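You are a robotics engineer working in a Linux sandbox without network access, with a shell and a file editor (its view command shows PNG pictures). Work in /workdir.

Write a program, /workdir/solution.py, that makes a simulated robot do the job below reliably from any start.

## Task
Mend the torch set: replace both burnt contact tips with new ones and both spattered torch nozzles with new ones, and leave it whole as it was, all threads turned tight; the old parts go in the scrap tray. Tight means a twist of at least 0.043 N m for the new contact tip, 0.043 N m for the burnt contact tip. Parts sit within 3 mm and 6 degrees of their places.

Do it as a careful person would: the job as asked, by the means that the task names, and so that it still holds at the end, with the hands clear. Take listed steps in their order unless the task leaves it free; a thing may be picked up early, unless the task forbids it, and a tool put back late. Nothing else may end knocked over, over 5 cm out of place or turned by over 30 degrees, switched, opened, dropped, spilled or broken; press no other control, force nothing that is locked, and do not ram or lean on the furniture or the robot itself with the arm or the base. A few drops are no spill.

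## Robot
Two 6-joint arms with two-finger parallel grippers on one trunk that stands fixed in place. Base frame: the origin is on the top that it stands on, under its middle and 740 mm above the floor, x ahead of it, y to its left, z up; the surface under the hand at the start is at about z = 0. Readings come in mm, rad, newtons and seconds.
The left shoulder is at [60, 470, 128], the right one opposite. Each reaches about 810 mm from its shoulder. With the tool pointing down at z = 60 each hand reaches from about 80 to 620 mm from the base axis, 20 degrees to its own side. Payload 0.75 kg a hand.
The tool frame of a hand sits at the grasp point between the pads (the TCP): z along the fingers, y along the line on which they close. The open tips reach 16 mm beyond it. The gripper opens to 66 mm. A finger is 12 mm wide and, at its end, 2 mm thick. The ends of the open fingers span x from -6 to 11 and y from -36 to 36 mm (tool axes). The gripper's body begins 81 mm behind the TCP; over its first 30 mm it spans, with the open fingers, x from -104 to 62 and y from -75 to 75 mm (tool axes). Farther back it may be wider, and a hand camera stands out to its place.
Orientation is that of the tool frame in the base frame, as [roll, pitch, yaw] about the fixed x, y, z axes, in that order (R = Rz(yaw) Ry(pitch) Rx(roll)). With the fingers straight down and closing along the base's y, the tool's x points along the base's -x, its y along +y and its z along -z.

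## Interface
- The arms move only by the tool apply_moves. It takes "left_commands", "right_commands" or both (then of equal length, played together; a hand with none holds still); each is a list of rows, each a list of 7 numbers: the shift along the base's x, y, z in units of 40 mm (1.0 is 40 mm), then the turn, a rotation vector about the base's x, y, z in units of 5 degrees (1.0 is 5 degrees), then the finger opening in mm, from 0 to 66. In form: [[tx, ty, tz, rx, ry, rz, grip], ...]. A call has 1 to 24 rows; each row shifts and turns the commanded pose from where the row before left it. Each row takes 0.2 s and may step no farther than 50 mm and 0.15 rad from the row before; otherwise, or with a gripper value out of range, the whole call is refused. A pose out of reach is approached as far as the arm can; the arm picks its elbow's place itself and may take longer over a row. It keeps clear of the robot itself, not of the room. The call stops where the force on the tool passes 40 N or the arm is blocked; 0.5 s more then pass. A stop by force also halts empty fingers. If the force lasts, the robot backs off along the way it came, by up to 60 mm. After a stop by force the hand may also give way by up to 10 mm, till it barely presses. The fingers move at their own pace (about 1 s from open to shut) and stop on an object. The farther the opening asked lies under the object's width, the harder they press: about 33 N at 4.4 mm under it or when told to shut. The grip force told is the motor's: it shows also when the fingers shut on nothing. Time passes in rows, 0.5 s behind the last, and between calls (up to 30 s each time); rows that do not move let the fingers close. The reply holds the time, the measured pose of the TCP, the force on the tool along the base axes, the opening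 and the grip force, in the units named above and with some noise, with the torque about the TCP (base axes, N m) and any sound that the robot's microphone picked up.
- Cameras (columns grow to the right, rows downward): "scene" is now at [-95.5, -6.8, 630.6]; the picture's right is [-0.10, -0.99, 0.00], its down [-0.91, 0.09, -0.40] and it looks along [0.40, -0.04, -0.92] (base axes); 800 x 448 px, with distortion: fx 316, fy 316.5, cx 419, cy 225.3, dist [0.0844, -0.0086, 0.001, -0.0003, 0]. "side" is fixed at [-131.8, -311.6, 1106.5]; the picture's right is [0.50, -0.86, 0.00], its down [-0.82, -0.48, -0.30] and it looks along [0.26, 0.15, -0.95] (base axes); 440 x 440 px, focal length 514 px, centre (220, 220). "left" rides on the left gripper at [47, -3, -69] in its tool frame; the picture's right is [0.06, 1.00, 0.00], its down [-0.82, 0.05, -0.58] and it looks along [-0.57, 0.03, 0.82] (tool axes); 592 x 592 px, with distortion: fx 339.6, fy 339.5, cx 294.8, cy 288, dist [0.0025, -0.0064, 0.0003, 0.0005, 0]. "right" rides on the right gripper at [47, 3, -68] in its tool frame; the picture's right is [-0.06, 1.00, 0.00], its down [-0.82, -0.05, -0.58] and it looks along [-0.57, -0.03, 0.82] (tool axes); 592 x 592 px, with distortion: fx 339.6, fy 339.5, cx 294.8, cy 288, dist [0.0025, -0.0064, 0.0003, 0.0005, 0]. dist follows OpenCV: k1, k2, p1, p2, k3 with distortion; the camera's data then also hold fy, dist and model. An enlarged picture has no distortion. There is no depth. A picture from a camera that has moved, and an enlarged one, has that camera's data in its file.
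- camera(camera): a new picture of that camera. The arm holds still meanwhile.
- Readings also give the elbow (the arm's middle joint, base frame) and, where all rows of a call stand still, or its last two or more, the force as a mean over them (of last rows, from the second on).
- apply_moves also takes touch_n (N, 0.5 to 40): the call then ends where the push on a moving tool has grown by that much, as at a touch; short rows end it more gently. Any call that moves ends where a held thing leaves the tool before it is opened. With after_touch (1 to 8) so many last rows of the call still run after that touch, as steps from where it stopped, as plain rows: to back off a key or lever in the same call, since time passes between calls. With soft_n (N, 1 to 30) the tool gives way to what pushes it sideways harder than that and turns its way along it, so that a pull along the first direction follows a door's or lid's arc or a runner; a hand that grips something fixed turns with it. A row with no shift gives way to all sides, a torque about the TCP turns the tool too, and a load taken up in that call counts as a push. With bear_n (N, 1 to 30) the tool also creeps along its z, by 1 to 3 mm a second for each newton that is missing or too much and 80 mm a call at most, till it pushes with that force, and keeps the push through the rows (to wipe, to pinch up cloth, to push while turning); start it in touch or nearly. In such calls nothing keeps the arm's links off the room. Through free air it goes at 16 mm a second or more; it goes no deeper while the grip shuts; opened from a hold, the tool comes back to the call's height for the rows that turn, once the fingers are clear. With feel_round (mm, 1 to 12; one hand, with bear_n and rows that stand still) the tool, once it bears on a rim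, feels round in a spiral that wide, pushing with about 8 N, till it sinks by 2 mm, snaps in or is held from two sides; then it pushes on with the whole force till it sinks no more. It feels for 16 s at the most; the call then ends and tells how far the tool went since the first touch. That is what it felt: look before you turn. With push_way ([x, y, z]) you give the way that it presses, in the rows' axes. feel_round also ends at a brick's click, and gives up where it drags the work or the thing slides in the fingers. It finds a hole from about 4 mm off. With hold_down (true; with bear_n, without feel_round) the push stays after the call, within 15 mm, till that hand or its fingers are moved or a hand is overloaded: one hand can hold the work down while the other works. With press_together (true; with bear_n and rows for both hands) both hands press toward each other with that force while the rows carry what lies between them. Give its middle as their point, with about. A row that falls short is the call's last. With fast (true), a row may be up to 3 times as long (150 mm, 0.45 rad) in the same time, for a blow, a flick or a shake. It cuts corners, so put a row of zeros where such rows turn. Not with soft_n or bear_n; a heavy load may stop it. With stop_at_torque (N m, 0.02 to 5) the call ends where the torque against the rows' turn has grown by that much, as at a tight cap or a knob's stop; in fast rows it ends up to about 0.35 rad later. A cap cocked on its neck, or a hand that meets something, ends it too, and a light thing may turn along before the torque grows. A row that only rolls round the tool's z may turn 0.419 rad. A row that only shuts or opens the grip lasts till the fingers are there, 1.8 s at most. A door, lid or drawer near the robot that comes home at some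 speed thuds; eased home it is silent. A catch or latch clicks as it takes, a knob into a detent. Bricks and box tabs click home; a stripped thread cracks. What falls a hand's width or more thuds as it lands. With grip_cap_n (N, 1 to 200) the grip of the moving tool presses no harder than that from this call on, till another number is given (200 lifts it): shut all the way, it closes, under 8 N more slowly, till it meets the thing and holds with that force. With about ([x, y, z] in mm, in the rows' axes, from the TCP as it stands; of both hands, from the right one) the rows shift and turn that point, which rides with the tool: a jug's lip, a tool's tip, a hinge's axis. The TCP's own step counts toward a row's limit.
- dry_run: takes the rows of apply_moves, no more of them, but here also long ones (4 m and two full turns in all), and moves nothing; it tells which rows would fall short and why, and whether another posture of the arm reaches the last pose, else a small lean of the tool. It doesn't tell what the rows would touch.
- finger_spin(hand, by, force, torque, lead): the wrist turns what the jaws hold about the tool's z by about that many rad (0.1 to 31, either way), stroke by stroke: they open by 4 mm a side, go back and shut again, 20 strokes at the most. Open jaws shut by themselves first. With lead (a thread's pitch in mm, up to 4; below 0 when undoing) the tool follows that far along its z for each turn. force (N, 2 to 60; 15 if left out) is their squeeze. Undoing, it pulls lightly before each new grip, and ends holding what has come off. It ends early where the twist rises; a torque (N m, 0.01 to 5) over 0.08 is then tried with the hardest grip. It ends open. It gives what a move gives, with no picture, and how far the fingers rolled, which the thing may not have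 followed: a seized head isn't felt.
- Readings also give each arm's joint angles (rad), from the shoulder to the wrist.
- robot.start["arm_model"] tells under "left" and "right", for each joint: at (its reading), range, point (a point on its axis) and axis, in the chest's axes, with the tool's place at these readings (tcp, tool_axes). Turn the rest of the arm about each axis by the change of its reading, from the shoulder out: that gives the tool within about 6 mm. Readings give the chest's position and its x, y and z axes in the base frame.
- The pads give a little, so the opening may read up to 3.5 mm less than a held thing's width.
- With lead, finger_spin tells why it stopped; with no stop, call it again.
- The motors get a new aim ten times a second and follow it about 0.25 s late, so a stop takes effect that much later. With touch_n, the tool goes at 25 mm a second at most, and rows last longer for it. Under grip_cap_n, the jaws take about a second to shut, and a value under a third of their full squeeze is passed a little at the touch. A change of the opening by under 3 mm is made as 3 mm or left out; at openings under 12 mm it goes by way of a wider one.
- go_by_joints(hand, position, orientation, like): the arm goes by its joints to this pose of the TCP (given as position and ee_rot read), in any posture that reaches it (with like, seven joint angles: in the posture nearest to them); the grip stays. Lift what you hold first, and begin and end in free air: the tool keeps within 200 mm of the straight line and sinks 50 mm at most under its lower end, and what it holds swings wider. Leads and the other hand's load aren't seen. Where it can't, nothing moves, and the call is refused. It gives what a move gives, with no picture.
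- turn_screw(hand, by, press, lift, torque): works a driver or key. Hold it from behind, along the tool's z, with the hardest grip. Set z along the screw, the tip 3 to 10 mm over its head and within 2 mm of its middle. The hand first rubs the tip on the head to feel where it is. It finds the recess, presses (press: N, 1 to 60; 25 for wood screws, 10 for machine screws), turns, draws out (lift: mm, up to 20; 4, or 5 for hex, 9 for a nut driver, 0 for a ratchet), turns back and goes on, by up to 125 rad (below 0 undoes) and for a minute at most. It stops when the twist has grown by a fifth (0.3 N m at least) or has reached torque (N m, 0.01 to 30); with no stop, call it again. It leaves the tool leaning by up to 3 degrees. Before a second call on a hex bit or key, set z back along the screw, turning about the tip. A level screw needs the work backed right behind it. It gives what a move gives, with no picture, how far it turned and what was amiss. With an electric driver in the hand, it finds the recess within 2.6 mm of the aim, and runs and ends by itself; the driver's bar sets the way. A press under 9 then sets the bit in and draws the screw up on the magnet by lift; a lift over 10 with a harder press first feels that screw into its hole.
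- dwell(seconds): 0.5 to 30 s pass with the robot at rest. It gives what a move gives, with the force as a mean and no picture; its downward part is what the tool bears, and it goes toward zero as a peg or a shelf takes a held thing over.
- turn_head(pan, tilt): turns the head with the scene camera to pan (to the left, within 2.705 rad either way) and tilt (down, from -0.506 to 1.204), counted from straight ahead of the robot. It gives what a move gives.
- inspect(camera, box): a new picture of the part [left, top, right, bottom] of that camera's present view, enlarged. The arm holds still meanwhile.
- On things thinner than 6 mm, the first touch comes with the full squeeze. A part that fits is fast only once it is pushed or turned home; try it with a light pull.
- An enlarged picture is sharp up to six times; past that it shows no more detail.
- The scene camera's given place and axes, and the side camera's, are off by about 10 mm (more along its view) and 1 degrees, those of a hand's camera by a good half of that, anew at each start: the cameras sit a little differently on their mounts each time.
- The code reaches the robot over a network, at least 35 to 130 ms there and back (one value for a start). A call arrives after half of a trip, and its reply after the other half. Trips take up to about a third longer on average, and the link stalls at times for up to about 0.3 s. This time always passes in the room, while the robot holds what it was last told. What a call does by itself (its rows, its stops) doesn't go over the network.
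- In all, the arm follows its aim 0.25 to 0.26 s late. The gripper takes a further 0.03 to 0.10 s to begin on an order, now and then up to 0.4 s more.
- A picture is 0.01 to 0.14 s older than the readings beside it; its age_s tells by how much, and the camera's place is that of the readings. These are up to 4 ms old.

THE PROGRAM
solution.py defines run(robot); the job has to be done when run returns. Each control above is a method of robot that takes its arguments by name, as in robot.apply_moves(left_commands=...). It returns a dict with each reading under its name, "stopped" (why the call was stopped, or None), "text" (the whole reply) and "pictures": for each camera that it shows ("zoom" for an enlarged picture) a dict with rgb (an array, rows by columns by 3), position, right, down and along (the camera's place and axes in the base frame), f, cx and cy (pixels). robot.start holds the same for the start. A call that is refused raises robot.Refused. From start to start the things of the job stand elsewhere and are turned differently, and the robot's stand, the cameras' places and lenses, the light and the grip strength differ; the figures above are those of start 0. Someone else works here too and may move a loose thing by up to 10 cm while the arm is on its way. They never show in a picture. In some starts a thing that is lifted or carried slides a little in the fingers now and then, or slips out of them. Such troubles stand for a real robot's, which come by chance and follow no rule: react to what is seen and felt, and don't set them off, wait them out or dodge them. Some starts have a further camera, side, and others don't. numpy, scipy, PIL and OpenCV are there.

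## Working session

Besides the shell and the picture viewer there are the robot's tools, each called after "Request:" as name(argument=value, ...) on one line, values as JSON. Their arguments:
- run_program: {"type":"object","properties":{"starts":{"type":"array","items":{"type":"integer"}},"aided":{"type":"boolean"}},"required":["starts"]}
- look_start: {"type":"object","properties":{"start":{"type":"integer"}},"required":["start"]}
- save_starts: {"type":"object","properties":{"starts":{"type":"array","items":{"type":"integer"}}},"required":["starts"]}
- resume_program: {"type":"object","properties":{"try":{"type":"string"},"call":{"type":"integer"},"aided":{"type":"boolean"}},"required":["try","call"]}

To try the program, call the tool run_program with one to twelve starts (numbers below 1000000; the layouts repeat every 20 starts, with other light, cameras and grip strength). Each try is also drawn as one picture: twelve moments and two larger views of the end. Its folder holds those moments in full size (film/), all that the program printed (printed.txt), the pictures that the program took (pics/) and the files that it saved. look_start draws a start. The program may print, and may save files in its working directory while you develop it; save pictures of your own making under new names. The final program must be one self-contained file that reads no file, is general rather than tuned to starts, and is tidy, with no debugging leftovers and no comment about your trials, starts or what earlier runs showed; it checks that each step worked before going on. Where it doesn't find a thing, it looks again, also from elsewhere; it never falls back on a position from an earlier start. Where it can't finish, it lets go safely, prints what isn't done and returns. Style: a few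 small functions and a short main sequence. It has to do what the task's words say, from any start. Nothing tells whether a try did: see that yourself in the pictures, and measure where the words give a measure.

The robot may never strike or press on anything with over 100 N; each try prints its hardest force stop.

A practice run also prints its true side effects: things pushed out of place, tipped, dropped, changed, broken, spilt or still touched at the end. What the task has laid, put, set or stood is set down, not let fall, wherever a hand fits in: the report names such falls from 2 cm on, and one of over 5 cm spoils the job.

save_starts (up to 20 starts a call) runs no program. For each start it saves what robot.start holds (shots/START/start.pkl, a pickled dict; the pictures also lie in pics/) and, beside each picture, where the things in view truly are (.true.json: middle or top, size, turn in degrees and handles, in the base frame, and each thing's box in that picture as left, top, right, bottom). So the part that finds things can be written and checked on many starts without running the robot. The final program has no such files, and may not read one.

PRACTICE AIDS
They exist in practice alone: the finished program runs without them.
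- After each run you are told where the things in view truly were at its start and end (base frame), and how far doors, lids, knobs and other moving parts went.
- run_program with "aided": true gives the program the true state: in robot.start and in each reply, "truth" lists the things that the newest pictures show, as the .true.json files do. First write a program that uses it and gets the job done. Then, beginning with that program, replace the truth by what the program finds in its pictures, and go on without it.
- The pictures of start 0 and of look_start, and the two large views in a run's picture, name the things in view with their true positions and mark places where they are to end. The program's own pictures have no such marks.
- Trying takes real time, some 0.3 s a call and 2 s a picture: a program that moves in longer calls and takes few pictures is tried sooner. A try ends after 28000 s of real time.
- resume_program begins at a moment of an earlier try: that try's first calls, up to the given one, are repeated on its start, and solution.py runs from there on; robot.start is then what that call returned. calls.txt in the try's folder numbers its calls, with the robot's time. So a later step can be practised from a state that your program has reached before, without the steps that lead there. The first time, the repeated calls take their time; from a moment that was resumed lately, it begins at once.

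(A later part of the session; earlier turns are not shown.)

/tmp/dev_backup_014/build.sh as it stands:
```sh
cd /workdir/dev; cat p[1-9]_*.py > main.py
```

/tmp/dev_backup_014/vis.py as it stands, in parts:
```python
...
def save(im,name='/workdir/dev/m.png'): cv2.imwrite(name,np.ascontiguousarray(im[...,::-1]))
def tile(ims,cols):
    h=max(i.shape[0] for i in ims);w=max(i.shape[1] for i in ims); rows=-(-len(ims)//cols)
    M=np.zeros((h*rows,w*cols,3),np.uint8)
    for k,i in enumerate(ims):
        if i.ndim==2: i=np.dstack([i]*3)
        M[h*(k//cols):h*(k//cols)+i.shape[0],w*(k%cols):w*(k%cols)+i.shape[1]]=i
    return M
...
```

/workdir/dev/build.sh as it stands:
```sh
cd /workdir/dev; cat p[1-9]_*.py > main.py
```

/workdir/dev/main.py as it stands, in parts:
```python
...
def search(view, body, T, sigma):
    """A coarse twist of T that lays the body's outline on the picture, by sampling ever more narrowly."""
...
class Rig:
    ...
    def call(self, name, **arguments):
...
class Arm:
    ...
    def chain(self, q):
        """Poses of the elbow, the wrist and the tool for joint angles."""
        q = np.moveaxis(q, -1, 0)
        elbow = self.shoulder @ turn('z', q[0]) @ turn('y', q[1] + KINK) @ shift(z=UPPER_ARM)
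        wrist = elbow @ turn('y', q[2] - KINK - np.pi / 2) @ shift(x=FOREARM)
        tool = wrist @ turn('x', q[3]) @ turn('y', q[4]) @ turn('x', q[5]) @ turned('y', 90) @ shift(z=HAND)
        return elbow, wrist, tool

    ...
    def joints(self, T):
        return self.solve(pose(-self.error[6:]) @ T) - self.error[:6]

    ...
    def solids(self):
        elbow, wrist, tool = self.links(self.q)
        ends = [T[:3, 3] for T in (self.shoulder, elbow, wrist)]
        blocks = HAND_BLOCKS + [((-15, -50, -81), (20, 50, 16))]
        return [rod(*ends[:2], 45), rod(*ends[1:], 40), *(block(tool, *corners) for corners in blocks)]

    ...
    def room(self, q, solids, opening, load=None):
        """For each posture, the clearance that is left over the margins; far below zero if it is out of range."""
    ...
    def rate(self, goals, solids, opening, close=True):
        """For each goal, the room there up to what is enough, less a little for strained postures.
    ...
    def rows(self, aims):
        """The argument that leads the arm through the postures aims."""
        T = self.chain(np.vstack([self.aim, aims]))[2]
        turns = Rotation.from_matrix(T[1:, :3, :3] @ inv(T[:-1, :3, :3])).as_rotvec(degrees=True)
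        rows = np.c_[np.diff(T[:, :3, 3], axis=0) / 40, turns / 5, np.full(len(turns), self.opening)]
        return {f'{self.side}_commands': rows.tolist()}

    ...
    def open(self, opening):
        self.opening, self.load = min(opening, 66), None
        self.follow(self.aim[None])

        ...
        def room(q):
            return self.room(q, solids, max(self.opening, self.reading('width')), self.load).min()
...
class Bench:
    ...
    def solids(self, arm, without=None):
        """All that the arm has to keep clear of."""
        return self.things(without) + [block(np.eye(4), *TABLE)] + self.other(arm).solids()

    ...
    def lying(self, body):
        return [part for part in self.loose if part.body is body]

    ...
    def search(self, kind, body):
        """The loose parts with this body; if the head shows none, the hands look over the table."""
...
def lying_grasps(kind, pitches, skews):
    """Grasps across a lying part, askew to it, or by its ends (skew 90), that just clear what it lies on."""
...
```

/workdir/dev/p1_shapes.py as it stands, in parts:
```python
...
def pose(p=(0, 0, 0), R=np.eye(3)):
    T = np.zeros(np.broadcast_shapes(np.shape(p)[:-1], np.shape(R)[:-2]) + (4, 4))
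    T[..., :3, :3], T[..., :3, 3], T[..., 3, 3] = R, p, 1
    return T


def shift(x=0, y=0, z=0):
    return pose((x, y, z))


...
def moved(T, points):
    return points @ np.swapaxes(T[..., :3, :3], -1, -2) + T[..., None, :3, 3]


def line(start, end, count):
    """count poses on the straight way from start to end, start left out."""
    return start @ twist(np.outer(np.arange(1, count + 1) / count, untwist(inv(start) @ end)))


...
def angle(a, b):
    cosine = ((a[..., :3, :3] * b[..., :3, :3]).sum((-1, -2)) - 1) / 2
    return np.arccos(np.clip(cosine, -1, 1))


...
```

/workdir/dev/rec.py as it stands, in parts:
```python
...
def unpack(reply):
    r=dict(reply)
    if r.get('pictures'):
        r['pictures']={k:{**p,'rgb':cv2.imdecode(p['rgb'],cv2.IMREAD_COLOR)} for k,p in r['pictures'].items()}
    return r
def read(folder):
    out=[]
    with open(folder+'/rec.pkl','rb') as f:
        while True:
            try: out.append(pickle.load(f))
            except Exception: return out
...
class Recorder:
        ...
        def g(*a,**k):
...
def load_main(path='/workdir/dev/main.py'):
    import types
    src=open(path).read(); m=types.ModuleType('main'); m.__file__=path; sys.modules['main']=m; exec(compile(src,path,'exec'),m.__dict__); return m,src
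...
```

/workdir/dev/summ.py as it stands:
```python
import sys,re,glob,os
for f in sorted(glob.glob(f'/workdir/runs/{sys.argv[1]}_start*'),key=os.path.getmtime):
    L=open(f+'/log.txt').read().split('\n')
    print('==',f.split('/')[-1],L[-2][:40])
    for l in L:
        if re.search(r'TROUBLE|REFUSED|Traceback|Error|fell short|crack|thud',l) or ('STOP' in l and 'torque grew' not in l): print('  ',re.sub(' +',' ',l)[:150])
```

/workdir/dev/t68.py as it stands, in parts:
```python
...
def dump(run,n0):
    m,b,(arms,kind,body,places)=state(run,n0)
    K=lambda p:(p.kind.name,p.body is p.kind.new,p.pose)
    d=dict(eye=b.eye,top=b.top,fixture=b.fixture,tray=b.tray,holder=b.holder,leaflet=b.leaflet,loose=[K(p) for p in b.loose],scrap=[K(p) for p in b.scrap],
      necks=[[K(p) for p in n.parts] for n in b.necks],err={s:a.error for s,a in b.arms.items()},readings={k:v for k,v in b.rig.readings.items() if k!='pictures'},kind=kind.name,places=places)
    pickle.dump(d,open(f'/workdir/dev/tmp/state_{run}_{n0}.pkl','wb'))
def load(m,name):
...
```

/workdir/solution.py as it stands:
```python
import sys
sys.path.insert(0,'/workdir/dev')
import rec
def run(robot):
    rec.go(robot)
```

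```bash
cd /workdir/dev; python3 summ.py 039; for s in 4034 5014; do n=$(grep TROUBLE ../runs/039_start$s/log.txt | head -1 | cut -d' ' -f1); awk -v n=$n '$1>=n-22 && $1<=n' ../runs/039_start$s/log.txt | cut -c1-190 | tail -18; done
```

```text
== 039_start5017 577 t984  END real 1062
   341 t586 STOP stopped in row 12 (right hand): the force on the tool changed by as much as was asked; the commanded pose now lies on the row's line, as
== 039_start5012 591 t984  END real 1014
   222 t386 STOP stopped in row 17 (left hand): the force on the tool changed by as much as was asked; the commanded pose now lies on the row's line, as 
   251 t417 STOP stopped in row 13 (right hand): the force on the tool changed by as much as was asked; the commanded pose now lies on the row's line, as
   484 t800 STOP stopped in row 2 (right hand): it sank and bears again, or is held from two sides; the commanded pose is now the measured one
== 039_start5008 610 t1020  END real 1047
   375 t627 STOP stopped in row 11 (right hand): the force on the tool changed by as much as was asked; the commanded pose now lies on the row's line, as
== 039_start5016 599 t1031  END real 1061
   97 t164 STOP stopped in row 18 (left hand): the force on the tool changed by as much as was asked; the commanded pose now lies on the row's line, as f
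   166 t292 STOP stopped in row 17 (left hand): the force on the tool changed by as much as was asked; the commanded pose now lies on the row's line, as 
   381 t647 STOP stopped in row 12 (right hand): the force on the tool changed by as much as was asked; the commanded pose now lies on the row's line, as
== 039_start159 647 t1090  END real 1172
   98 t162 STOP stopped in row 16 (left hand): the force on the tool changed by as much as was asked; the commanded pose now lies on the row's line, as f
   257 t435 STOP stopped in row 12 (right hand): the force on the tool changed by as much as was asked; the commanded pose now lies on the row's line, as
   351 t602 STOP stopped in row 20 (right hand): the force on the tool changed by as much as was asked; the commanded pose now lies on the row's line, as
   359 t621 STOP stopped in row 24 (right hand): the force on the tool changed by as much as was asked; the commanded pose now lies on the row's line, as
   374 t648 STOP stopped in row 11 (right hand): the force on the tool changed by as much as was asked; the commanded pose now lies on the row's line, as
   398 t697 STOP stopped in row 11 (right hand): the force on the tool changed by as much as was asked; the commanded pose now lies on the row's line, as
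== 039_start5054 666 t1090  END real 1138
   64 t107 STOP stopped in row 16 (left hand): the force on the tool changed by as much as was asked; the commanded pose now lies on the row's line, as f
   167 t294 STOP stopped in row 17 (left hand): the force on the tool changed by as much as was asked; the commanded pose now lies on the row's line, as 
   240 t428 STOP stopped in row 16 (left hand): the force on the tool changed by as much as was asked; the commanded pose now lies on the row's line, as 
   282 t468 STOP stopped in row 12 (right hand): the force on the tool changed by as much as was asked; the commanded pose now lies on the row's line, as
   396 t635 TROUBLE pick the contact tip is no longer where it was
== 039_start5019 616 t1063  END real 1115
   257 t431 STOP stopped in row 13 (right hand): the force on the tool changed by as much as was asked; the commanded pose now lies on the row's line, as
   394 t685 STOP stopped in row 11 (right hand): the force on the tool changed by as much as was asked; the commanded pose now lies on the row's line, as
== 039_start77019 637 t1089  END real 1204
   158 t276 STOP stopped in row 16 (left hand): the force on the tool changed by as much as was asked; the commanded pose now lies on the row's line, as 
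   246 t414 TROUBLE pick the contact tip is no longer where it was
   277 t445 STOP stopped in row 13 (right hand): the force on the tool changed by as much as was asked; the commanded pose now lies on the row's line, as
   390 t655 STOP stopped in row 11 (right hand): the force on the tool changed by as much as was asked; the commanded pose now lies on the row's line, as
   416 t706 STOP stopped in row 12 (right hand): the force on the tool changed by as much as was asked; the commanded pose now lies on the row's line, as
== 039_start4034 747 t1110  END real 1175
   280 t448 STOP stopped in row 10 (right hand): the force on the tool changed by as much as was asked; the commanded pose now lies on the row's line, as
   413 t628 STOP stopped in row 3 (left hand): the force on the tool changed by as much as was asked; the commanded pose now lies on the row's line, as f
   414 t629 TROUBLE grab the left hand does not get to the contact tip
   480 t672 STOP stopped in row 10 (left hand): the force on the tool changed by as much as was asked; the commanded pose now lies on the row's line, as 
== 039_start5014 734 t1099  END real 1183
   163 t285 STOP stopped in row 18 (left hand): the force on the tool changed by as much as was asked; the commanded pose now lies on the row's line, as 
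   281 t451 STOP stopped in row 12 (right hand): the force on the tool changed by as much as was asked; the commanded pose now lies on the row's line, as
   414 t630 STOP stopped in row 5 (right hand): the force on the tool changed by as much as was asked; the commanded pose now lies on the row's line, as 
   415 t630 TROUBLE grab the right hand does not get to the contact tip
   474 t671 STOP stopped in row 11 (left hand): the force on the tool changed by as much as was asked; the commanded pose now lies on the row's line, as 
== 039_start5059 667 t1123  END real 1158
   100 t164 STOP stopped in row 18 (left hand): the force on the tool changed by as much as was asked; the commanded pose now lies on the row's line, as 
   262 t439 STOP stopped in row 11 (right hand): the force on the tool changed by as much as was asked; the commanded pose now lies on the row's line, as
   363 t614 STOP stopped in row 20 (right hand): the force on the tool changed by as much as was asked; the commanded pose now lies on the row's line, as
   396 t687 STOP stopped in row 24 (right hand): the force on the tool changed by as much as was asked; the commanded pose now lies on the row's line, as
   411 t715 STOP stopped in row 13 (right hand): the force on the tool changed by as much as was asked; the commanded pose now lies on the row's line, as
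== 039_start4039 637 t1149  END real 1244
   269 t470 STOP stopped in row 12 (right hand): the force on the tool changed by as much as was asked; the commanded pose now lies on the row's line, as
   376 t678 STOP stopped in row 10 (right hand): the force on the tool changed by as much as was asked; the commanded pose now lies on the row's line, as
   384 t700 STOP stopped in row 24 (right hand): the force on the tool changed by as much as was asked; the commanded pose now lies on the row's line, as
   605 t1088 STOP stopped in row 2 (right hand): it sank and bears again, or is held from two sides; the commanded pose is now the measured one
397 t606   plan room -7.5 left [81.8 22.7  4.4] toolz [-0.  -0.2 -1. ] w 10 o 21 skew 20 cost 2.7
404 t606   plan room -7.6 right [81.8 22.7  4.4] toolz [-0.  -0.2 -1. ] w 10 o 21 skew 20 cost 2.7
404 t606   > pick 
405 t615    > travel left [90.1 30.5 62.7] z [-0.  -0.2 -1. ] q [-1.5  0.3  1.8 -0.1  0.9 -1.2]
408 t622     glide l [90.1 30.5 62.7] miss [0.2 0.7 0.8] 0.2 dq [-0. -2.  0.  3.  4. -2.] F [-0.7, 2.8, -0.6]
409 t622    fit 0.94 [ 1.3  0.4 -1.3 -2.8 -0.5 -0. ] at [81.3 24.5  4.8]
409 t622    fit 0.73 [-1.4  0.8  1.4  3.8 -0.3  0. ] at [81.3 24.5  5.2]
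409 t622    > grab 
411 t626     glide l [88.3 27.1 33. ] miss [-0.3  1.8 -0.5] 0.2 dq [-0. -3.  6.  0. -1. -1.] F [0.1, 1.3, -0.9]
412 t627     glide l [88.3 27.1 33. ] miss [-0.5  0.6 -0.3] 0.1 dq [-1. -1.  3. -1. -1.  0.] F [0.5, 1.7, -1.0]
413 t628     STOP stopped in row 3 (left hand): the force on the tool changed by as much as was asked; the commanded pose now lies on the row's line, as far along as the tool got
414 t629     glide l [87.7 24.7 18.9] miss [ 0.2  2.4 13.5] 0.2 dq [  0. -33.  -0.   4.  29.  -4.] F [-0.1, -1.1, -0.5]
414 t629     creep l miss [ 0.2  2.4 13.5] F [-0.1, -1.1, -0.5]
414 t629     TROUBLE grab the left hand does not get to the contact tip
414 t629  > renew left contact tip
414 t629   > free_hands 
401 t601   > pick 
402 t610    > travel right [73.2  8.9 61.4] z [ 0.  0. -1.] q [ 1.5  0.5  1.3 -0.   1.3  1.8]
405 t618     glide r [73.2  8.9 61.4] miss [ 1.4  0.5 -2.6] 0.1 dq [-3.  5. -0.  1. -5. -1.] F [-0.5, -1.2, -0.3]
406 t618    fit 0.89 [-0.1 -1.3 -0.1 -1.7 -0.9  0. ] at [67.3 11.1  3.2]
406 t618    fit 0.71 [ 0.1 -1.  -0.1  1.5 -0.9 -0. ] at [67.5 11.   3.5]
406 t618    > grab 
408 t621     glide r [73.1  8.7 29.5] miss [2.1 0.1 0.9] 0.4 dq [-3. -4.  5. -4. -7.  2.] F [0.0, -1.1, -1.5]
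409 t622     glide r [73.1  8.7 29.5] miss [ 1.7 -0.2  1.1] 0.3 dq [-3. -5.  5. -1. -5. -3.] F [0.1, -0.2, -0.5]
410 t624     glide r [73.1  8.7 29.5] miss [1.6 0.3 1.2] 0.4 dq [-3.  0. -4. -1.  5.  4.] F [0.7, -0.9, 1.4]
411 t625     glide r [73.1  8.7 29.5] miss [1.6 0.5 1.3] 0.2 dq [-2. -0. -5. -2.  4.  1.] F [1.2, 1.4, 0.9]
412 t626     glide r [73.1  8.7 29.5] miss [1.7 1.4 1.4] 0.6 dq [-2. -1. -3. -4. -2.  6.] F [-0.2, 0.5, 3.5]
413 t628     glide r [73.1  8.7 29.5] miss [1.4 1.1 1.5] 0.3 dq [-2. -1. -3. -1. -0.  1.] F [1.0, -4.2, 3.9]
414 t630     STOP stopped in row 5 (right hand): the force on the tool changed by as much as was asked; the commanded pose now lies on the row's line, as far along as the tool got
415 t630     glide r [73.1  8.7 15.1] miss [ 1.9  3.2 15.8] 1.3 dq [ -1. -20. -21.  -6.  28.  18.] F [0.7, 1.4, 0.2]
415 t630     creep r miss [ 1.9  3.2 15.8] F [0.7, 1.4, 0.2]
415 t630     TROUBLE grab the right hand does not get to the contact tip
415 t630  > renew left contact tip
415 t630   > free_hands 
```

```bash
cd /workdir/dev; for s in 77019 5054; do n=$(grep TROUBLE ../runs/039_start$s/log.txt | head -1 | cut -d' ' -f1); awk -v n=$n '$1>=n-12 && $1<=n' ../runs/039_start$s/log.txt | cut -c1-230 | tail -10; done; cat show.py
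```

```text
241 t401   plan room 3.7 right [ 207.6 -351.1    4.4] toolz [ 0.  0. -1.] w 10 o 20 skew 0 cost 0.1
241 t401   plan room -3.8 right [ 165.9 -197.7    4.5] toolz [-0.3  0.  -1. ] w 10 o 20 skew 0 cost 0.3
241 t401   > pick 
242 t408    > travel right [ 213.8 -349.5   61.3] z [ 0.  0. -1.] q [ 0.7 -0.4  2.5 -0.   1.   0.4]
245 t414     glide r [ 213.8 -349.5   61.3] miss [ 0.8 -0.5  1.1] 0.2 dq [-5. -4. -1.  0.  2. -6.] F [0.4, -0.5, -0.7]
246 t414    fit 0.00 [0. 0. 0. 0. 0. 0.] at [ 207.6 -351.1    4.4]
246 t414    fit 0.00 [ 0.  0.  0. -0. -0. -0.] at [ 207.6 -351.1    4.4]
246 t414    TROUBLE pick the contact tip is no longer where it was
246 t414  > renew right contact tip
246 t414   > free_hands 
385 t616   plan room -7.0 left [62.1 16.1  4.5] toolz [-0.  -0.2 -1. ] w 10 o 21 skew 20 cost 2.7
391 t616   plan room -6.9 right [62.1 16.1  4.5] toolz [ 0.  0. -1.] w 10 o 26 skew 20 cost 0.8
391 t616   > pick 
392 t628    > travel left [70.4 23.8 62.8] z [-0.  -0.2 -1. ] q [-1.5  0.3  1.8 -0.1  0.9 -1.2]
395 t635     glide l [70.4 23.8 62.8] miss [-0.6 -1.5  0.4] 0.3 dq [ -2.   6. -11.   0.   9.   1.] F [0.9, -2.0, -0.1]
396 t635    fit 0.00 [-0.  0.  0.  0.  0.  0.] at [62.1 16.1  4.5]
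396 t635    fit 0.00 [0. 0. 0. 0. 0. 0.] at [62.1 16.1  4.5]
396 t635    TROUBLE pick the contact tip is no longer where it was
396 t635  > renew left contact tip
396 t635   > free_hands 
"""replay a try and draw the fits made at the given call numbers"""
import rec,sys,numpy as np,cv2,glob,os
from vis import save,tile
def show(folder,ns,size=300,path=None,pick=None,cols=4):
    ims=[]
    def entry(m,R):
        f=m.fit
        def fit(views,body,T,*a,**k):
            r=f(views,body,T,*a,**k)
            if R.n in ns and (pick is None or pick(body)):
                for v in views:
                    im=np.clip(255*(v.rgb/255)**.75,0,255).astype(np.uint8); uv=v.project(np.vstack([c for c,_ in m.placed(r[0],body)]))
                    lo=np.maximum(uv.min(0)-25,0); hi=np.minimum(uv.max(0)+25,im.shape[1::-1]); c=(lo+hi)/2; h=max(hi-lo)/2
                    sc=size/(2*h); M=np.array([[sc,0,size/2-sc*c[0]],[0,sc,size/2-sc*c[1]]]); out=cv2.warpAffine(im,M,(size,size),flags=cv2.INTER_CUBIC)
                    p,n,t=m.outline(v,body,r[0])
                    for u in v.project(m.moved(r[0],p))@M[:,:2].T+M[:,2]: cv2.circle(out,tuple(np.int32(u+.5)),1,(0,255,0),-1)
                    cv2.putText(out,f'{R.n} {r[1]:.2f}',(3,14),0,.5,(255,255,0),1); ims.append(out)
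            if R.n>max(ns): raise rec.Done
            return r
        m.fit=fit; m.run(R)
    rec.go(None,entry,folder,10**6,'/workdir/dev/tmp',path or folder+'/main_copy.py')
    save(tile(ims,min(cols,len(ims))))
if __name__=='__main__':
    show(f'/workdir/runs/{sys.argv[1]}',[int(x) for x in sys.argv[2:]])
```

```bash
cd /workdir/dev; python3 - <<'EOF'
import rec,numpy as np,cv2
from vis import save,tile
ims=[]
for run,n in(('039_start77019',246),('039_start5054',396)):
    R=rec.read('/workdir/runs/'+run); r=rec.unpack(R[n][2]); print(R[n][0],R[n][1])
    ims.append(cv2.resize(r['pictures']['zoom']['rgb'],(400,400)))
    for t in r.get('truth',[]): print('  ',{k:v for k,v in t.items() if k in('name','middle')})
save(tile(ims,2))
EOF
grep -n "survey tray" ../runs/039_start77019/log.txt | awk -F: '{print $2}' | awk '$1>235 && $1<265' | cut -c1-330;  grep -n "survey tray" ../runs/039_start5054/log.txt | awk -F: '{print $2}' | awk '$1>340 && $1<425' | cut -c1-330
```

```text
inspect {'camera': 'right', 'box': [185, 49, 465, 328]}
   {'name': 'new contact tip'}
   {'name': 'new torch nozzle'}
   {'name': 'new contact tip'}
   {'name': 'new torch nozzle'}
   {'name': 'burnt contact tip'}
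   {'name': 'burnt contact tip'}
   {'name': 'spattered torch nozzle'}
   {'name': 'spattered torch nozzle'}
   {'name': 'scrap tray'}
   {'name': 'torch neck leaflet'}
   {'name': 'tripod work light'}
   {'name': 'scrap tray'}
inspect {'camera': 'left', 'box': [144, 47, 398, 302]}
   {'name': 'new contact tip'}
   {'name': 'new torch nozzle'}
   {'name': 'new contact tip'}
   {'name': 'new torch nozzle'}
   {'name': 'burnt contact tip'}
   {'name': 'burnt contact tip'}
   {'name': 'spattered torch nozzle'}
   {'name': 'spattered torch nozzle'}
   {'name': 'scrap tray'}
   {'name': 'scrap tray'}
   {'name': 'torch neck leaflet'}
239 t401   survey tray [111.5 257.4  -0. ] holder [ 100.6 -320.3   -0. ] leaflet [283.2  37.4   0. ] n[142.8 -58.5  23. ][-0.7 -0.7  0. ] n[ 122.7 -170.8   23. ][-0. -1.  0.] c[ 207.6 -351.1    4.4][ 1.   0.2 -0. ] c[ 165.9 -197.7    4.5][ 1. -0.  0.]
259 t425   survey tray [111.7 257.5  -0. ] holder [ 100.8 -320.6   -0. ] leaflet [283.6  37.4   0. ] n[143.1 -58.6  22.9][-0.7 -0.7 -0. ] n[ 122.9 -171.    22.9][-0. -1. -0.] c[ 240.5 -409.7    4.3][1.  0.2 0. ] c[ 166.9 -198.     4.2][ 1. -0. -0.]
367 t616   survey tray [133.6 265.1  -0. ] holder [  80.8 -325.9   -0. ] leaflet [306.2  13.8   0. ] n[165.3 -85.2  22.9][ 0.5  0.9 -0. ] n[  64.9 -323.7   25.7][ 0.7  0.7 -0. ] c[62.1 16.1  4.5][ 0.9 -0.5  0. ]
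408 t649   survey tray [133.8 265.6  -0. ] holder [  81.  -325.2   -0. ] leaflet [306.2  14.3   0. ] n[165.4 -84.6  22.8][ 0.5  0.9 -0. ] n[  65.  -322.8   25.9][0.7 0.7 0. ] c[60.2 68.   4.4][ 0.8 -0.7 -0. ]
414 t649   survey tray [133.8 265.6  -0. ] holder [  81.  -325.2   -0. ] leaflet [306.2  14.3   0. ] n[165.4 -84.6  22.8][0.5 0.9 0. ] n[  65.  -322.9   25.9][0.7 0.7 0. ] c[60.2 68.   4.4][ 0.8 -0.6  0. ]
```

View /workdir/dev/m.png

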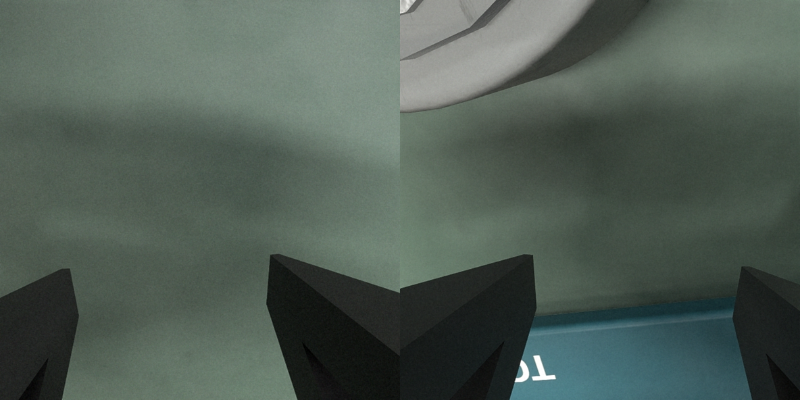

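```bash
cd /workdir/dev; grep -n "plan \|> renew\|creep" ../runs/039_start4034/log.txt | awk -F: '{print $2}' | awk '$1>340 && $1<500' | cut -c1-150; grep -n "plan \|> renew\|creep" ../runs/039_start5014/log.txt | awk -F: '{print $2}' | awk '$1>340 && $1<500' | cut -c1-150; sed -n 360,372p ../runs/039_start4034/calls.txt | cut -c1-100; cat inject.py | head -40
```

```text
370 t606  > renew left contact tip
383 t606   plan room -7.7 left [81.8 22.7  4.4] toolz [-0.  -0.2 -1. ] w 10 o 24 skew 15 cost 1.0
390 t606   plan room -7.8 right [81.8 22.7  4.4] toolz [ 0.  0. -1.] w 10 o 24 skew 15 cost 0.6
397 t606   plan room -7.5 left [81.8 22.7  4.4] toolz [-0.  -0.2 -1. ] w 10 o 21 skew 20 cost 2.7
404 t606   plan room -7.6 right [81.8 22.7  4.4] toolz [-0.  -0.2 -1. ] w 10 o 21 skew 20 cost 2.7
414 t629     creep l miss [ 0.2  2.4 13.5] F [-0.1, -1.1, -0.5]
414 t629  > renew left contact tip
441 t642   plan room -8.3 left [81.8 22.9  4.4] toolz [ 0.  -0.2 -1. ] w 10 o 25 skew 30 cost 3.0
452 t642   plan room -8.4 right [81.8 22.9  4.4] toolz [ 0.  -0.2 -1. ] w 10 o 25 skew 30 cost 3.0
460 t642   plan none
468 t642   plan none
481 t673     creep l miss [0.2 1.4 2.5] F [-0.8, 2.1, -1.1]
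367 t601  > renew left contact tip
381 t601   plan room -7.9 left [67.4 11.2  4.5] toolz [-0.  -0.2 -1. ] w 10 o 24 skew 15 cost 1.0
388 t601   plan room -7.8 right [67.4 11.2  4.5] toolz [ 0.  0. -1.] w 10 o 24 skew 15 cost 0.6
395 t601   plan room -7.5 left [67.4 11.2  4.5] toolz [-0.  -0.2 -1. ] w 10 o 21 skew 20 cost 2.7
401 t601   plan room -7.3 right [67.4 11.2  4.5] toolz [ 0.  0. -1.] w 10 o 26 skew 20 cost 0.8
415 t630     creep r miss [ 1.9  3.2 15.8] F [0.7, 1.4, 0.2]
415 t630  > renew left contact tip
442 t644   plan room -8.6 left [67.6 11.5  4.5] toolz [ 0.  -0.2 -1. ] w 10 o 25 skew 30 cost 3.0
452 t644   plan room -8.7 right [67.6 11.5  4.5] toolz [ 0.  -0.2 -1. ] w 10 o 25 skew 30 cost 3.0
458 t644   plan room -7.9 left [67.6 11.5  4.5] toolz [-0.  -0.2 -1. ] w 10 o 21 skew 20 cost 2.7
464 t644   plan room -8.0 right [67.6 11.5  4.5] toolz [-0.  -0.2 -1. ] w 10 o 21 skew 20 cost 2.7
475 t672     creep l miss [-0.2  1.5  1.9] F [0.7, 2.1, -0.6]
360 590.1 s apply_moves
361 590.9 s go_by_joints
362 592.4 s apply_moves
363 593.4 s apply_moves
364 594.4 s apply_moves
365 596.7 s apply_moves
366 602.2 s apply_moves
367 603.6 s apply_moves
368 604.4 s go_by_joints
369 605.7 s apply_moves
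370 605.8 s inspect
371 606.0 s camera
372 606.2 s camera
"""Practice only: lets an old part fall at a chosen moment, to exercise the recovery."""
import numpy as np, os
def entry(m,R):
    tag=int(os.getcwd().split('start')[-1]) if 'start' in os.getcwd() and os.getcwd().split('start')[-1].isdigit() else int(abs(R.start['right_position'][0]*10+R.start['left_position'][1]*10))
    mode=tag%3; when=(tag//3)%4
    print('inject',mode,when)
    real=m.discard; count=[0]
    def discard(bench,arm):
        count[0]+=1
        if count[0]-1==when:
            if mode:
                place=m.best_place(bench,arm,m.tray_places(bench,arm.load.kind))
                goal=m.shift(z=80)@place@m.inv(arm.load.pose)
                if mode==1: goal=m.shift(0,-130,0)@goal
                bench.travel(arm,goal)
            arm.open(66)
            raise m.Trouble('dropped on purpose')
        return real(bench,arm)
    m.discard=discard
    bench=m.Bench(R)
    m.attempt(bench,m.prepare)
    for kind in (m.NOZZLE,m.TIP):
        for side in ('right','left'):
            if not m.attempt(bench,m.scrap,side,kind): print('FAILED',side,kind.name); return m.attempt(bench,m.free_hands)
    m.attempt(bench,m.free_hands)
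```

```bash
cd /workdir/dev; cat > x14.py <<'EOF'
import numpy as np, pickle, rec
from itertools import product
def entry(m,R):
    f=m.fetch
    def fetch(b,arms,kind,body,places):
        if R.n<370: return f(b,arms,kind,body,places)
        part=b.lying(body)[0]; arm=b.arms['left']
        grasps=[g for g in m.lying_grasps(kind,range(-45,46,8),(0,-10,10,-20,20,-30,30,-40,40,-50,50,90))]
        tools=part.pose@[g.tool for g in grasps]; solids=b.solids(arm,part); room=np.zeros(len(grasps))
        for o in {g.opening for g in grasps}:
            ks=[k for k,g in enumerate(grasps) if g.opening==o]; room[ks]=arm.rate(tools[ks],solids,o)
        out=[]
        ks=[k for k in np.argsort(-room) if room[k]>-6]
        print(len(grasps),len(ks))
        for k in ks[:400]:
            goal=tools[k]
            way=arm.joints(np.vstack([m.line(m.shift(z=10)@goal@m.BACK_OFF,m.shift(z=20)@goal,2),[m.shift(z=z)@goal for z in (15,10,5,0,-3,-6,-10,-15,-20)]]))
            aims=np.vstack([np.linspace(arm.aim,way[0],8)[1:-1],way]); arm.opening=grasps[k].opening
            t=b.rig.call('dry_run',**arm.rows(aims))['text']
            out.append((room[k],grasps[k],goal,arm.chain(arm.joints(goal))[2],t))
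        pickle.dump([(r,tuple(g),a,c,t) for r,g,a,c,t in out],open('/workdir/dev/tmp/x14.pkl','wb'))
        raise rec.Done
    m.fetch=fetch; m.run(R)
EOF
n=$(grep -n "> search" ../runs/039_start4034/log.txt | awk -F: '{print $2}' | awk '$1>370' | head -1 | cut -d' ' -f1); echo $n
printf "import sys\nsys.path.insert(0,'/workdir/dev')\nimport rec,x14\ndef run(robot):\n    rec.go(robot,x14.entry,'/workdir/runs/039_start4034',$n)\n" > /workdir/solution.py; cat /workdir/solution.py
```

```text
376
import sys
sys.path.insert(0,'/workdir/dev')
import rec,x14
def run(robot):
    rec.go(robot,x14.entry,'/workdir/runs/039_start4034',376)
```

Request:
resume_program(try="039_start4034", call=376, aided=true)

```text
start 4034: the program ran to its end; ended at 639 s after 20 calls; force stops 0; side effects: none; picture: runs/040_start4034/film.png
truly, at the start (base frame, mm): new contact tip middle [79.0, 23.0, 5.0], turned -30.0 degrees; new torch nozzle middle [183.0, -78.0, 23.0], turned -31.0 degrees; new contact tip middle [18.0, -235.0, 5.0], turned -176.0 degrees; new torch nozzle middle [83.0, -317.0, 27.0], turned 129.0 degrees; burnt contact tip middle [147.0, 15.0, 149.0], turned -90.0 degrees; burnt contact tip middle [147.0, -135.0, 149.0], turned -90.0 degrees; spattered torch nozzle middle [147.0, 15.0, 135.0], turned -90.0 degrees; spattered torch nozzle middle [147.0, -135.0, 135.0], turned -90.0 degrees; scrap tray top [144.0, 269.0, 4.0], turned -70.0 degrees; scrap tray middle [144.0, 269.0, 15.0], turned -70.0 degrees; tripod work light middle [99.0, 856.0, -40.0], turned 90.0 degrees
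truly, at the end (base frame, mm): new contact tip middle [79.0, 23.0, 5.0], turned -30.0 degrees; new torch nozzle middle [183.0, -78.0, 23.0], turned -31.0 degrees; new contact tip middle [147.0, -135.0, 149.0], turned -51.0 degrees; new torch nozzle middle [83.0, -317.0, 27.0], turned 129.0 degrees; burnt contact tip middle [163.0, 230.0, 20.0], turned 44.0 degrees; burnt contact tip middle [208.0, 242.0, 20.0], turned 101.0 degrees; spattered torch nozzle middle [123.0, 213.0, 34.0], turned 32.0 degrees; spattered torch nozzle middle [176.0, 327.0, 34.0], turned -119.0 degrees; scrap tray top [144.0, 269.0, 4.0], turned -70.0 degrees; scrap tray middle [144.0, 269.0, 15.0], turned -70.0 degrees; tripod work light middle [99.0, 856.0, -40.0], turned 90.0 degrees
448 20
```

```bash
cd /workdir/dev; python3 - <<'EOF'
import pickle,numpy as np,re,rec
m,_=rec.load_main()
np.set_printoptions(precision=2,suppress=True,linewidth=200)
for r,g,a,c,t in pickle.load(open('tmp/x14.pkl','rb')):
    mm=re.search(r'row (\d+):.*short by ([\d.]+)',t)
    zs=dict(zip(range(9,18),(15,10,5,0,-3,-6,-10,-15,-20)))
    print(f'{r:5.1f} w{g[2]} o{g[3]:.0f} cost{g[4]:.1f} skew{np.degrees(m.angle(g[0],g[1])):.0f} z',a[:3,2],'x',a[:3,0],'cmd',c[:3,3].round(), (zs.get(int(mm.group(1)),'early'),mm.group(2)) if mm else 'ok')
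EOF
```

```text
  4.0 w10 o20 cost0.5 skew0 z [ 0.04  0.18 -0.98] x [-0.88  0.47  0.05] cmd [83. 15. 16.] (5, '5.0')
  4.0 w10 o15 cost2.0 skew0 z [ 0.04  0.18 -0.98] x [-0.88  0.47  0.05] cmd [83. 15. 15.] (5, '5.0')
  1.1 w10 o18 cost2.0 skew10 z [-0.04  0.03 -1.  ] x [ 0.78 -0.62 -0.05] cmd [79. 21. 15.] (10, '7.0')
  1.1 w10 o23 cost0.5 skew10 z [-0.04  0.03 -1.  ] x [ 0.78 -0.62 -0.05] cmd [79. 21. 15.] (10, '7.0')
  0.0 w10 o18 cost2.4 skew10 z [ 0.07  0.17 -0.98] x [-0.79  0.62  0.05] cmd [82. 15. 16.] ('early', '12.0')
 -2.0 w10 o20 cost0.2 skew0 z [ 0.08 -0.04 -1.  ] x [ 0.88 -0.48  0.09] cmd [77. 21. 14.] ('early', '12.0')
 -2.0 w10 o15 cost1.7 skew0 z [ 0.08 -0.04 -1.  ] x [ 0.88 -0.48  0.09] cmd [77. 21. 14.] ('early', '12.0')
 -2.2 w10 o18 cost2.4 skew10 z [ 0.01  0.18 -0.98] x [-0.95  0.31  0.05] cmd [83. 16. 16.] (0, '3.0')
 -2.6 w10 o15 cost2.1 skew0 z [ 0.16  0.11 -0.98] x [-0.87  0.49 -0.09] cmd [81. 16. 16.] ('early', '4.0')
 -3.3 w10 o18 cost2.0 skew10 z [-0.04  0.03 -1.  ] x [-0.78  0.62  0.05] cmd [84. 17. 15.] (0, '6.0')
 -3.3 w10 o23 cost0.5 skew10 z [-0.04  0.03 -1.  ] x [-0.78  0.62  0.05] cmd [84. 17. 15.] (0, '6.0')
 -3.9 w10 o15 cost1.6 skew0 z [-0.05  0.03 -1.  ] x [ 0.88 -0.48 -0.05] cmd [78. 20. 15.] (5, '7.0')
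 -3.9 w10 o20 cost0.1 skew0 z [-0.05  0.03 -1.  ] x [ 0.88 -0.48 -0.05] cmd [78. 20. 15.] (5, '7.0')
 -3.9 w10 o18 cost2.4 skew10 z [ 0.07  0.17 -0.98] x [ 0.79 -0.62 -0.05] cmd [77. 19. 16.] ('early', '17.0')
 -4.2 w10 o23 cost0.6 skew10 z [ 0.21 -0.07 -0.97] x [-0.92  0.31 -0.22] cmd [81. 19. 16.] ('early', '19.0')
 -4.2 w10 o18 cost2.1 skew10 z [ 0.21 -0.07 -0.97] x [-0.92  0.31 -0.22] cmd [81. 19. 16.] ('early', '19.0')
 -4.4 w10 o18 cost2.4 skew10 z [-0.04 -0.19 -0.98] x [-0.79  0.61 -0.09] cmd [84. 20. 17.] (-10, '6.0')
 -4.5 w10 o21 cost2.7 skew20 z [-0.16 -0.08 -0.98] x [ 0.65 -0.75 -0.05] cmd [81. 22. 17.] (-10, '4.0')
 -5.5 w10 o23 cost0.5 skew10 z [ 0.08 -0.03 -1.  ] x [-0.94  0.32 -0.09] cmd [83. 19. 15.] (-3, '5.0')
 -5.5 w10 o18 cost2.0 skew10 z [ 0.08 -0.03 -1.  ] x [-0.94  0.32 -0.09] cmd [83. 19. 15.] (-3, '5.0')
```

```bash
cd /workdir/dev; sed -i 's/grasps=\[g for g in m.lying_grasps(kind,range(-45,46,8),(0,-10,10,-20,20,-30,30,-40,40,-50,50,90))\]/grasps=[g for g in m.lying_grasps(kind._replace(offsets=(9,6,-3)),range(-45,46,15),(0,-10,10,-20,20,-30,30,-40,40))]/' x14.py; grep -n lying_grasps x14.py | cut -c1-150
```

```text
8:        grasps=[g for g in m.lying_grasps(kind._replace(offsets=(9,6,-3)),range(-45,46,15),(0,-10,10,-20,20,-30,30,-40,40))]
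```

Request:
resume_program(try="039_start4034", call=376, aided=true)

```text
start 4034: the program ran to its end; ended at 641 s after 43 calls; force stops 0; side effects: none; picture: runs/041_start4034/film.png
truly, at the start (base frame, mm): new contact tip middle [79.0, 23.0, 5.0], turned -30.0 degrees; new torch nozzle middle [183.0, -78.0, 23.0], turned -31.0 degrees; new contact tip middle [18.0, -235.0, 5.0], turned -176.0 degrees; new torch nozzle middle [83.0, -317.0, 27.0], turned 129.0 degrees; burnt contact tip middle [147.0, 15.0, 149.0], turned -90.0 degrees; burnt contact tip middle [147.0, -135.0, 149.0], turned -90.0 degrees; spattered torch nozzle middle [147.0, 15.0, 135.0], turned -90.0 degrees; spattered torch nozzle middle [147.0, -135.0, 135.0], turned -90.0 degrees; scrap tray top [144.0, 269.0, 4.0], turned -70.0 degrees; scrap tray middle [144.0, 269.0, 15.0], turned -70.0 degrees; tripod work light middle [99.0, 856.0, -40.0], turned 90.0 degrees
truly, at the end (base frame, mm): new contact tip middle [79.0, 23.0, 5.0], turned -30.0 degrees; new torch nozzle middle [183.0, -78.0, 23.0], turned -31.0 degrees; new contact tip middle [147.0, -135.0, 149.0], turned -51.0 degrees; new torch nozzle middle [83.0, -317.0, 27.0], turned 129.0 degrees; burnt contact tip middle [163.0, 230.0, 20.0], turned 44.0 degrees; burnt contact tip middle [208.0, 242.0, 20.0], turned 101.0 degrees; spattered torch nozzle middle [123.0, 213.0, 34.0], turned 32.0 degrees; spattered torch nozzle middle [176.0, 327.0, 34.0], turned -119.0 degrees; scrap tray top [144.0, 269.0, 4.0], turned -70.0 degrees; scrap tray middle [144.0, 269.0, 15.0], turned -70.0 degrees; tripod work light middle [99.0, 856.0, -40.0], turned 90.0 degrees
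660 43
```

```bash
cd /workdir/dev; cat > t75.py <<'EOF'
import pickle,numpy as np,re,rec
m,_=rec.load_main()
np.set_printoptions(precision=2,suppress=True,linewidth=200)
for r,g,a,c,t in pickle.load(open('tmp/x14.pkl','rb')):
    mm=re.search(r'row (\d+):.*short by ([\d.]+)',t)
    zs=dict(zip(range(9,18),(15,10,5,0,-3,-6,-10,-15,-20)))
    if g[3]>=20: print(f'{r:5.1f} off{m.moved(g[1],np.array([[3.3,0,12]]))[0,2]:.0f} o{g[3]:.0f} cost{g[4]:.1f} skew{np.degrees(m.angle(g[0],g[1])):.0f} z',a[:3,2],'x',a[:3,0],'cmd',c[:3,3].round(), (zs.get(int(mm.group(1)),'early'),mm.group(2)) if mm else 'ok')
EOF
python3 t75.py
```

```text
  4.0 off9 o20 cost0.7 skew0 z [ 0.08  0.15 -0.98] x [-0.88  0.48 -0.  ] cmd [87. 13. 16.] (-3, '4.0')
  3.5 off6 o20 cost0.6 skew0 z [ 0.08  0.15 -0.98] x [-0.88  0.48 -0.  ] cmd [85. 14. 16.] (5, '3.0')
  1.8 off9 o23 cost0.6 skew10 z [ 0.  0. -1.] x [ 0.78 -0.62  0.  ] cmd [83. 18. 14.] (5, '6.0')
  0.8 off9 o23 cost1.0 skew10 z [ 0.11  0.14 -0.98] x [-0.78  0.62 -0.  ] cmd [87. 12. 16.] (10, '4.0')
 -0.9 off6 o23 cost0.5 skew10 z [ 0.  0. -1.] x [-0.78  0.62 -0.  ] cmd [86. 16. 14.] (0, '4.0')
 -1.1 off9 o23 cost1.0 skew10 z [ 0.06  0.16 -0.98] x [-0.95  0.32 -0.  ] cmd [88. 13. 16.] (0, '4.0')
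 -1.1 off6 o23 cost0.5 skew10 z [ 0.  0. -1.] x [ 0.78 -0.62  0.  ] cmd [81. 20. 14.] (10, '5.0')
 -1.3 off6 o23 cost0.9 skew10 z [ 0.11  0.14 -0.98] x [-0.78  0.62 -0.  ] cmd [84. 14. 16.] ('early', '16.0')
 -1.8 off-3 o25 cost3.0 skew30 z [-0.15 -0.09 -0.98] x [ 0.52 -0.85  0.  ] cmd [76. 26. 17.] (-3, '4.0')
 -2.8 off6 o23 cost0.9 skew10 z [ 0.06  0.16 -0.98] x [-0.95  0.32 -0.  ] cmd [85. 14. 16.] (0, '7.0')
 -2.9 off9 o23 cost0.6 skew10 z [ 0.  0. -1.] x [-0.78  0.62 -0.  ] cmd [88. 14. 14.] (-6, '5.0')
 -3.0 off6 o23 cost0.7 skew10 z [ 0.25 -0.08 -0.97] x [-0.92  0.31 -0.26] cmd [83. 18. 16.] ('early', '4.0')
 -3.1 off-3 o21 cost2.7 skew20 z [-0.13 -0.11 -0.98] x [ 0.66 -0.75  0.  ] cmd [76. 26. 17.] (5, '6.0')
 -3.2 off-3 o20 cost0.1 skew0 z [ 0.  0. -1.] x [ 0.88 -0.48  0.  ] cmd [72. 24. 14.] ('early', '9.0')
 -3.3 off6 o21 cost2.8 skew20 z [-0.13 -0.11 -0.98] x [ 0.66 -0.75  0.  ] cmd [83. 21. 17.] (-15, '7.0')
 -3.3 off9 o23 cost1.0 skew10 z [ 0.11  0.14 -0.98] x [ 0.78 -0.62  0.  ] cmd [82. 17. 16.] ('early', '15.0')
 -3.4 off-3 o20 cost0.5 skew0 z [ 0.08  0.15 -0.98] x [-0.88  0.48 -0.  ] cmd [77. 18. 16.] ('early', '18.0')
 -3.4 off9 o20 cost0.3 skew0 z [ 0.  0. -1.] x [ 0.88 -0.48  0.  ] cmd [83. 18. 14.] (0, '8.0')
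 -3.5 off6 o20 cost0.2 skew0 z [ 0.  0. -1.] x [ 0.88 -0.48  0.  ] cmd [80. 19. 14.] (5, '7.0')
 -4.7 off9 o21 cost2.9 skew20 z [-0.13 -0.11 -0.98] x [ 0.66 -0.75  0.  ] cmd [86. 20. 17.] (-15, '5.0')
 -4.8 off9 o23 cost0.8 skew10 z [ 0.25 -0.08 -0.97] x [-0.92  0.31 -0.26] cmd [85. 17. 16.] ('early', '19.0')
 -5.2 off-3 o25 cost3.0 skew30 z [ 0.   -0.17 -0.98] x [-1.   -0.03 -0.  ] cmd [79. 25. 17.] (-20, '4.0')
 -5.5 off6 o23 cost0.9 skew10 z [ 0.11  0.14 -0.98] x [ 0.78 -0.62  0.  ] cmd [79. 18. 16.] ('early', '17.0')
 -5.7 off6 o25 cost3.1 skew30 z [-0.    0.17 -0.98] x [-1.   -0.03 -0.  ] cmd [86. 15. 16.] (-3, '4.0')
 -6.0 off6 o21 cost2.8 skew20 z [-0.03 -0.17 -0.98] x [-0.99  0.15 -0.  ] cmd [87. 19. 17.] ok
```

```bash
cd /workdir/dev; sh build.sh; python3 t53.py; awk 'length>120' main.py | wc -l; python3 -m pyflakes main.py 2>&1 | head; cp main.py final_v2.py; printf "import sys\nsys.path.insert(0,'/workdir/dev')\nimport rec\ndef run(robot):\n    rec.go(robot)\n" > /workdir/solution.py; cat harvest.py | head -30; df -h /workdir | tail -1
```

```text
unused def __init__
unused def __init__
unused def __init__
unused def __init__
unused var _ 306
unused var _ 1178
unused var _ 1232
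unused var _ 1254
unused var _ 1269
unused var _ 1304
unused var _ 1314
unused var _ 362
unused var _ 387
unused var _ 387
unused var _ 405
unused var _ 405
unused var _ 647
unused var _ 656
unused var _ 1349
unused var _ 1349
unused var _ 563
unused var _ 628
unused var _ 905
unused var _ 255
unused var _ 569
unused var _ 381
0
python3.13: No module named pyflakes
"""replays tries (or hooks into live ones) and stores the pictures and inputs of check / watch / loose-part looks"""
import rec,sys,pickle,glob,os,numpy as np
def hook(m,R,folder):
    f=open(folder+'/looks.pkl','wb'); init=m.View.__init__; made=[]
    def put(d,views):
        d.update(n=R.n,truth=R.last.get('truth'),views=[(rec.pack({'pictures':{'p':p}}),T,c) for p,T,c in views]); pickle.dump(d,f); f.flush()
    def vi(v,picture,T,cover=()):
        init(v,picture,T,cover); v.made=(picture,T,list(cover)); made.append(v.made); del made[:-2]
    m.View.__init__=vi
    P=lambda p:(p.kind.name,p.body is p.kind.new,p.pose)
    ck=m.Bench.check
    def check(b,neck,kind,body):
        r=ck(b,neck,kind,body); put(dict(what='check',neck=neck.pose,side=neck.side,kind=kind.name,new=body is kind.new,res=r),made[-1:]); return r
    m.Bench.check=check
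    w=m.watch
    def watch(b,arm,neck):
        d=dict(what='watch',part=P(arm.load._replace(pose=arm.pose@arm.load.pose)),neck=neck.pose,parts=[P(p) for p in neck.parts],arm=arm.pose,res=None)
        try: d['res']=w(b,arm,neck); return d['res']
        finally: put(d,made[-2:])
    m.watch=watch
    fl=m.fit_loose
    def fit_loose(v,*a):
        r=fl(v,*a); body,T=a if len(a)==2 else a[0][1:]; k=m.TIP if body is m.TIP.new or body is m.TIP.old else m.NOZZLE
        put(dict(what='pick' if v.T[2,3]<200 else 'loose',part=(k.name,body is k.new,T),res=r),[v.made]); return r
    m.fit_loose=fit_loose
def harvest(folder):
    import io,contextlib
    d='/workdir/dev/tmp/'+os.path.basename(folder); os.makedirs(d,exist_ok=True)
    with contextlib.redirect_stdout(io.StringIO()): rec.go(None,None,folder,10**6,d,folder+'/main_copy.py')
def looks(pattern,what):
/dev/vda        252G   27G   56G  33% /
```

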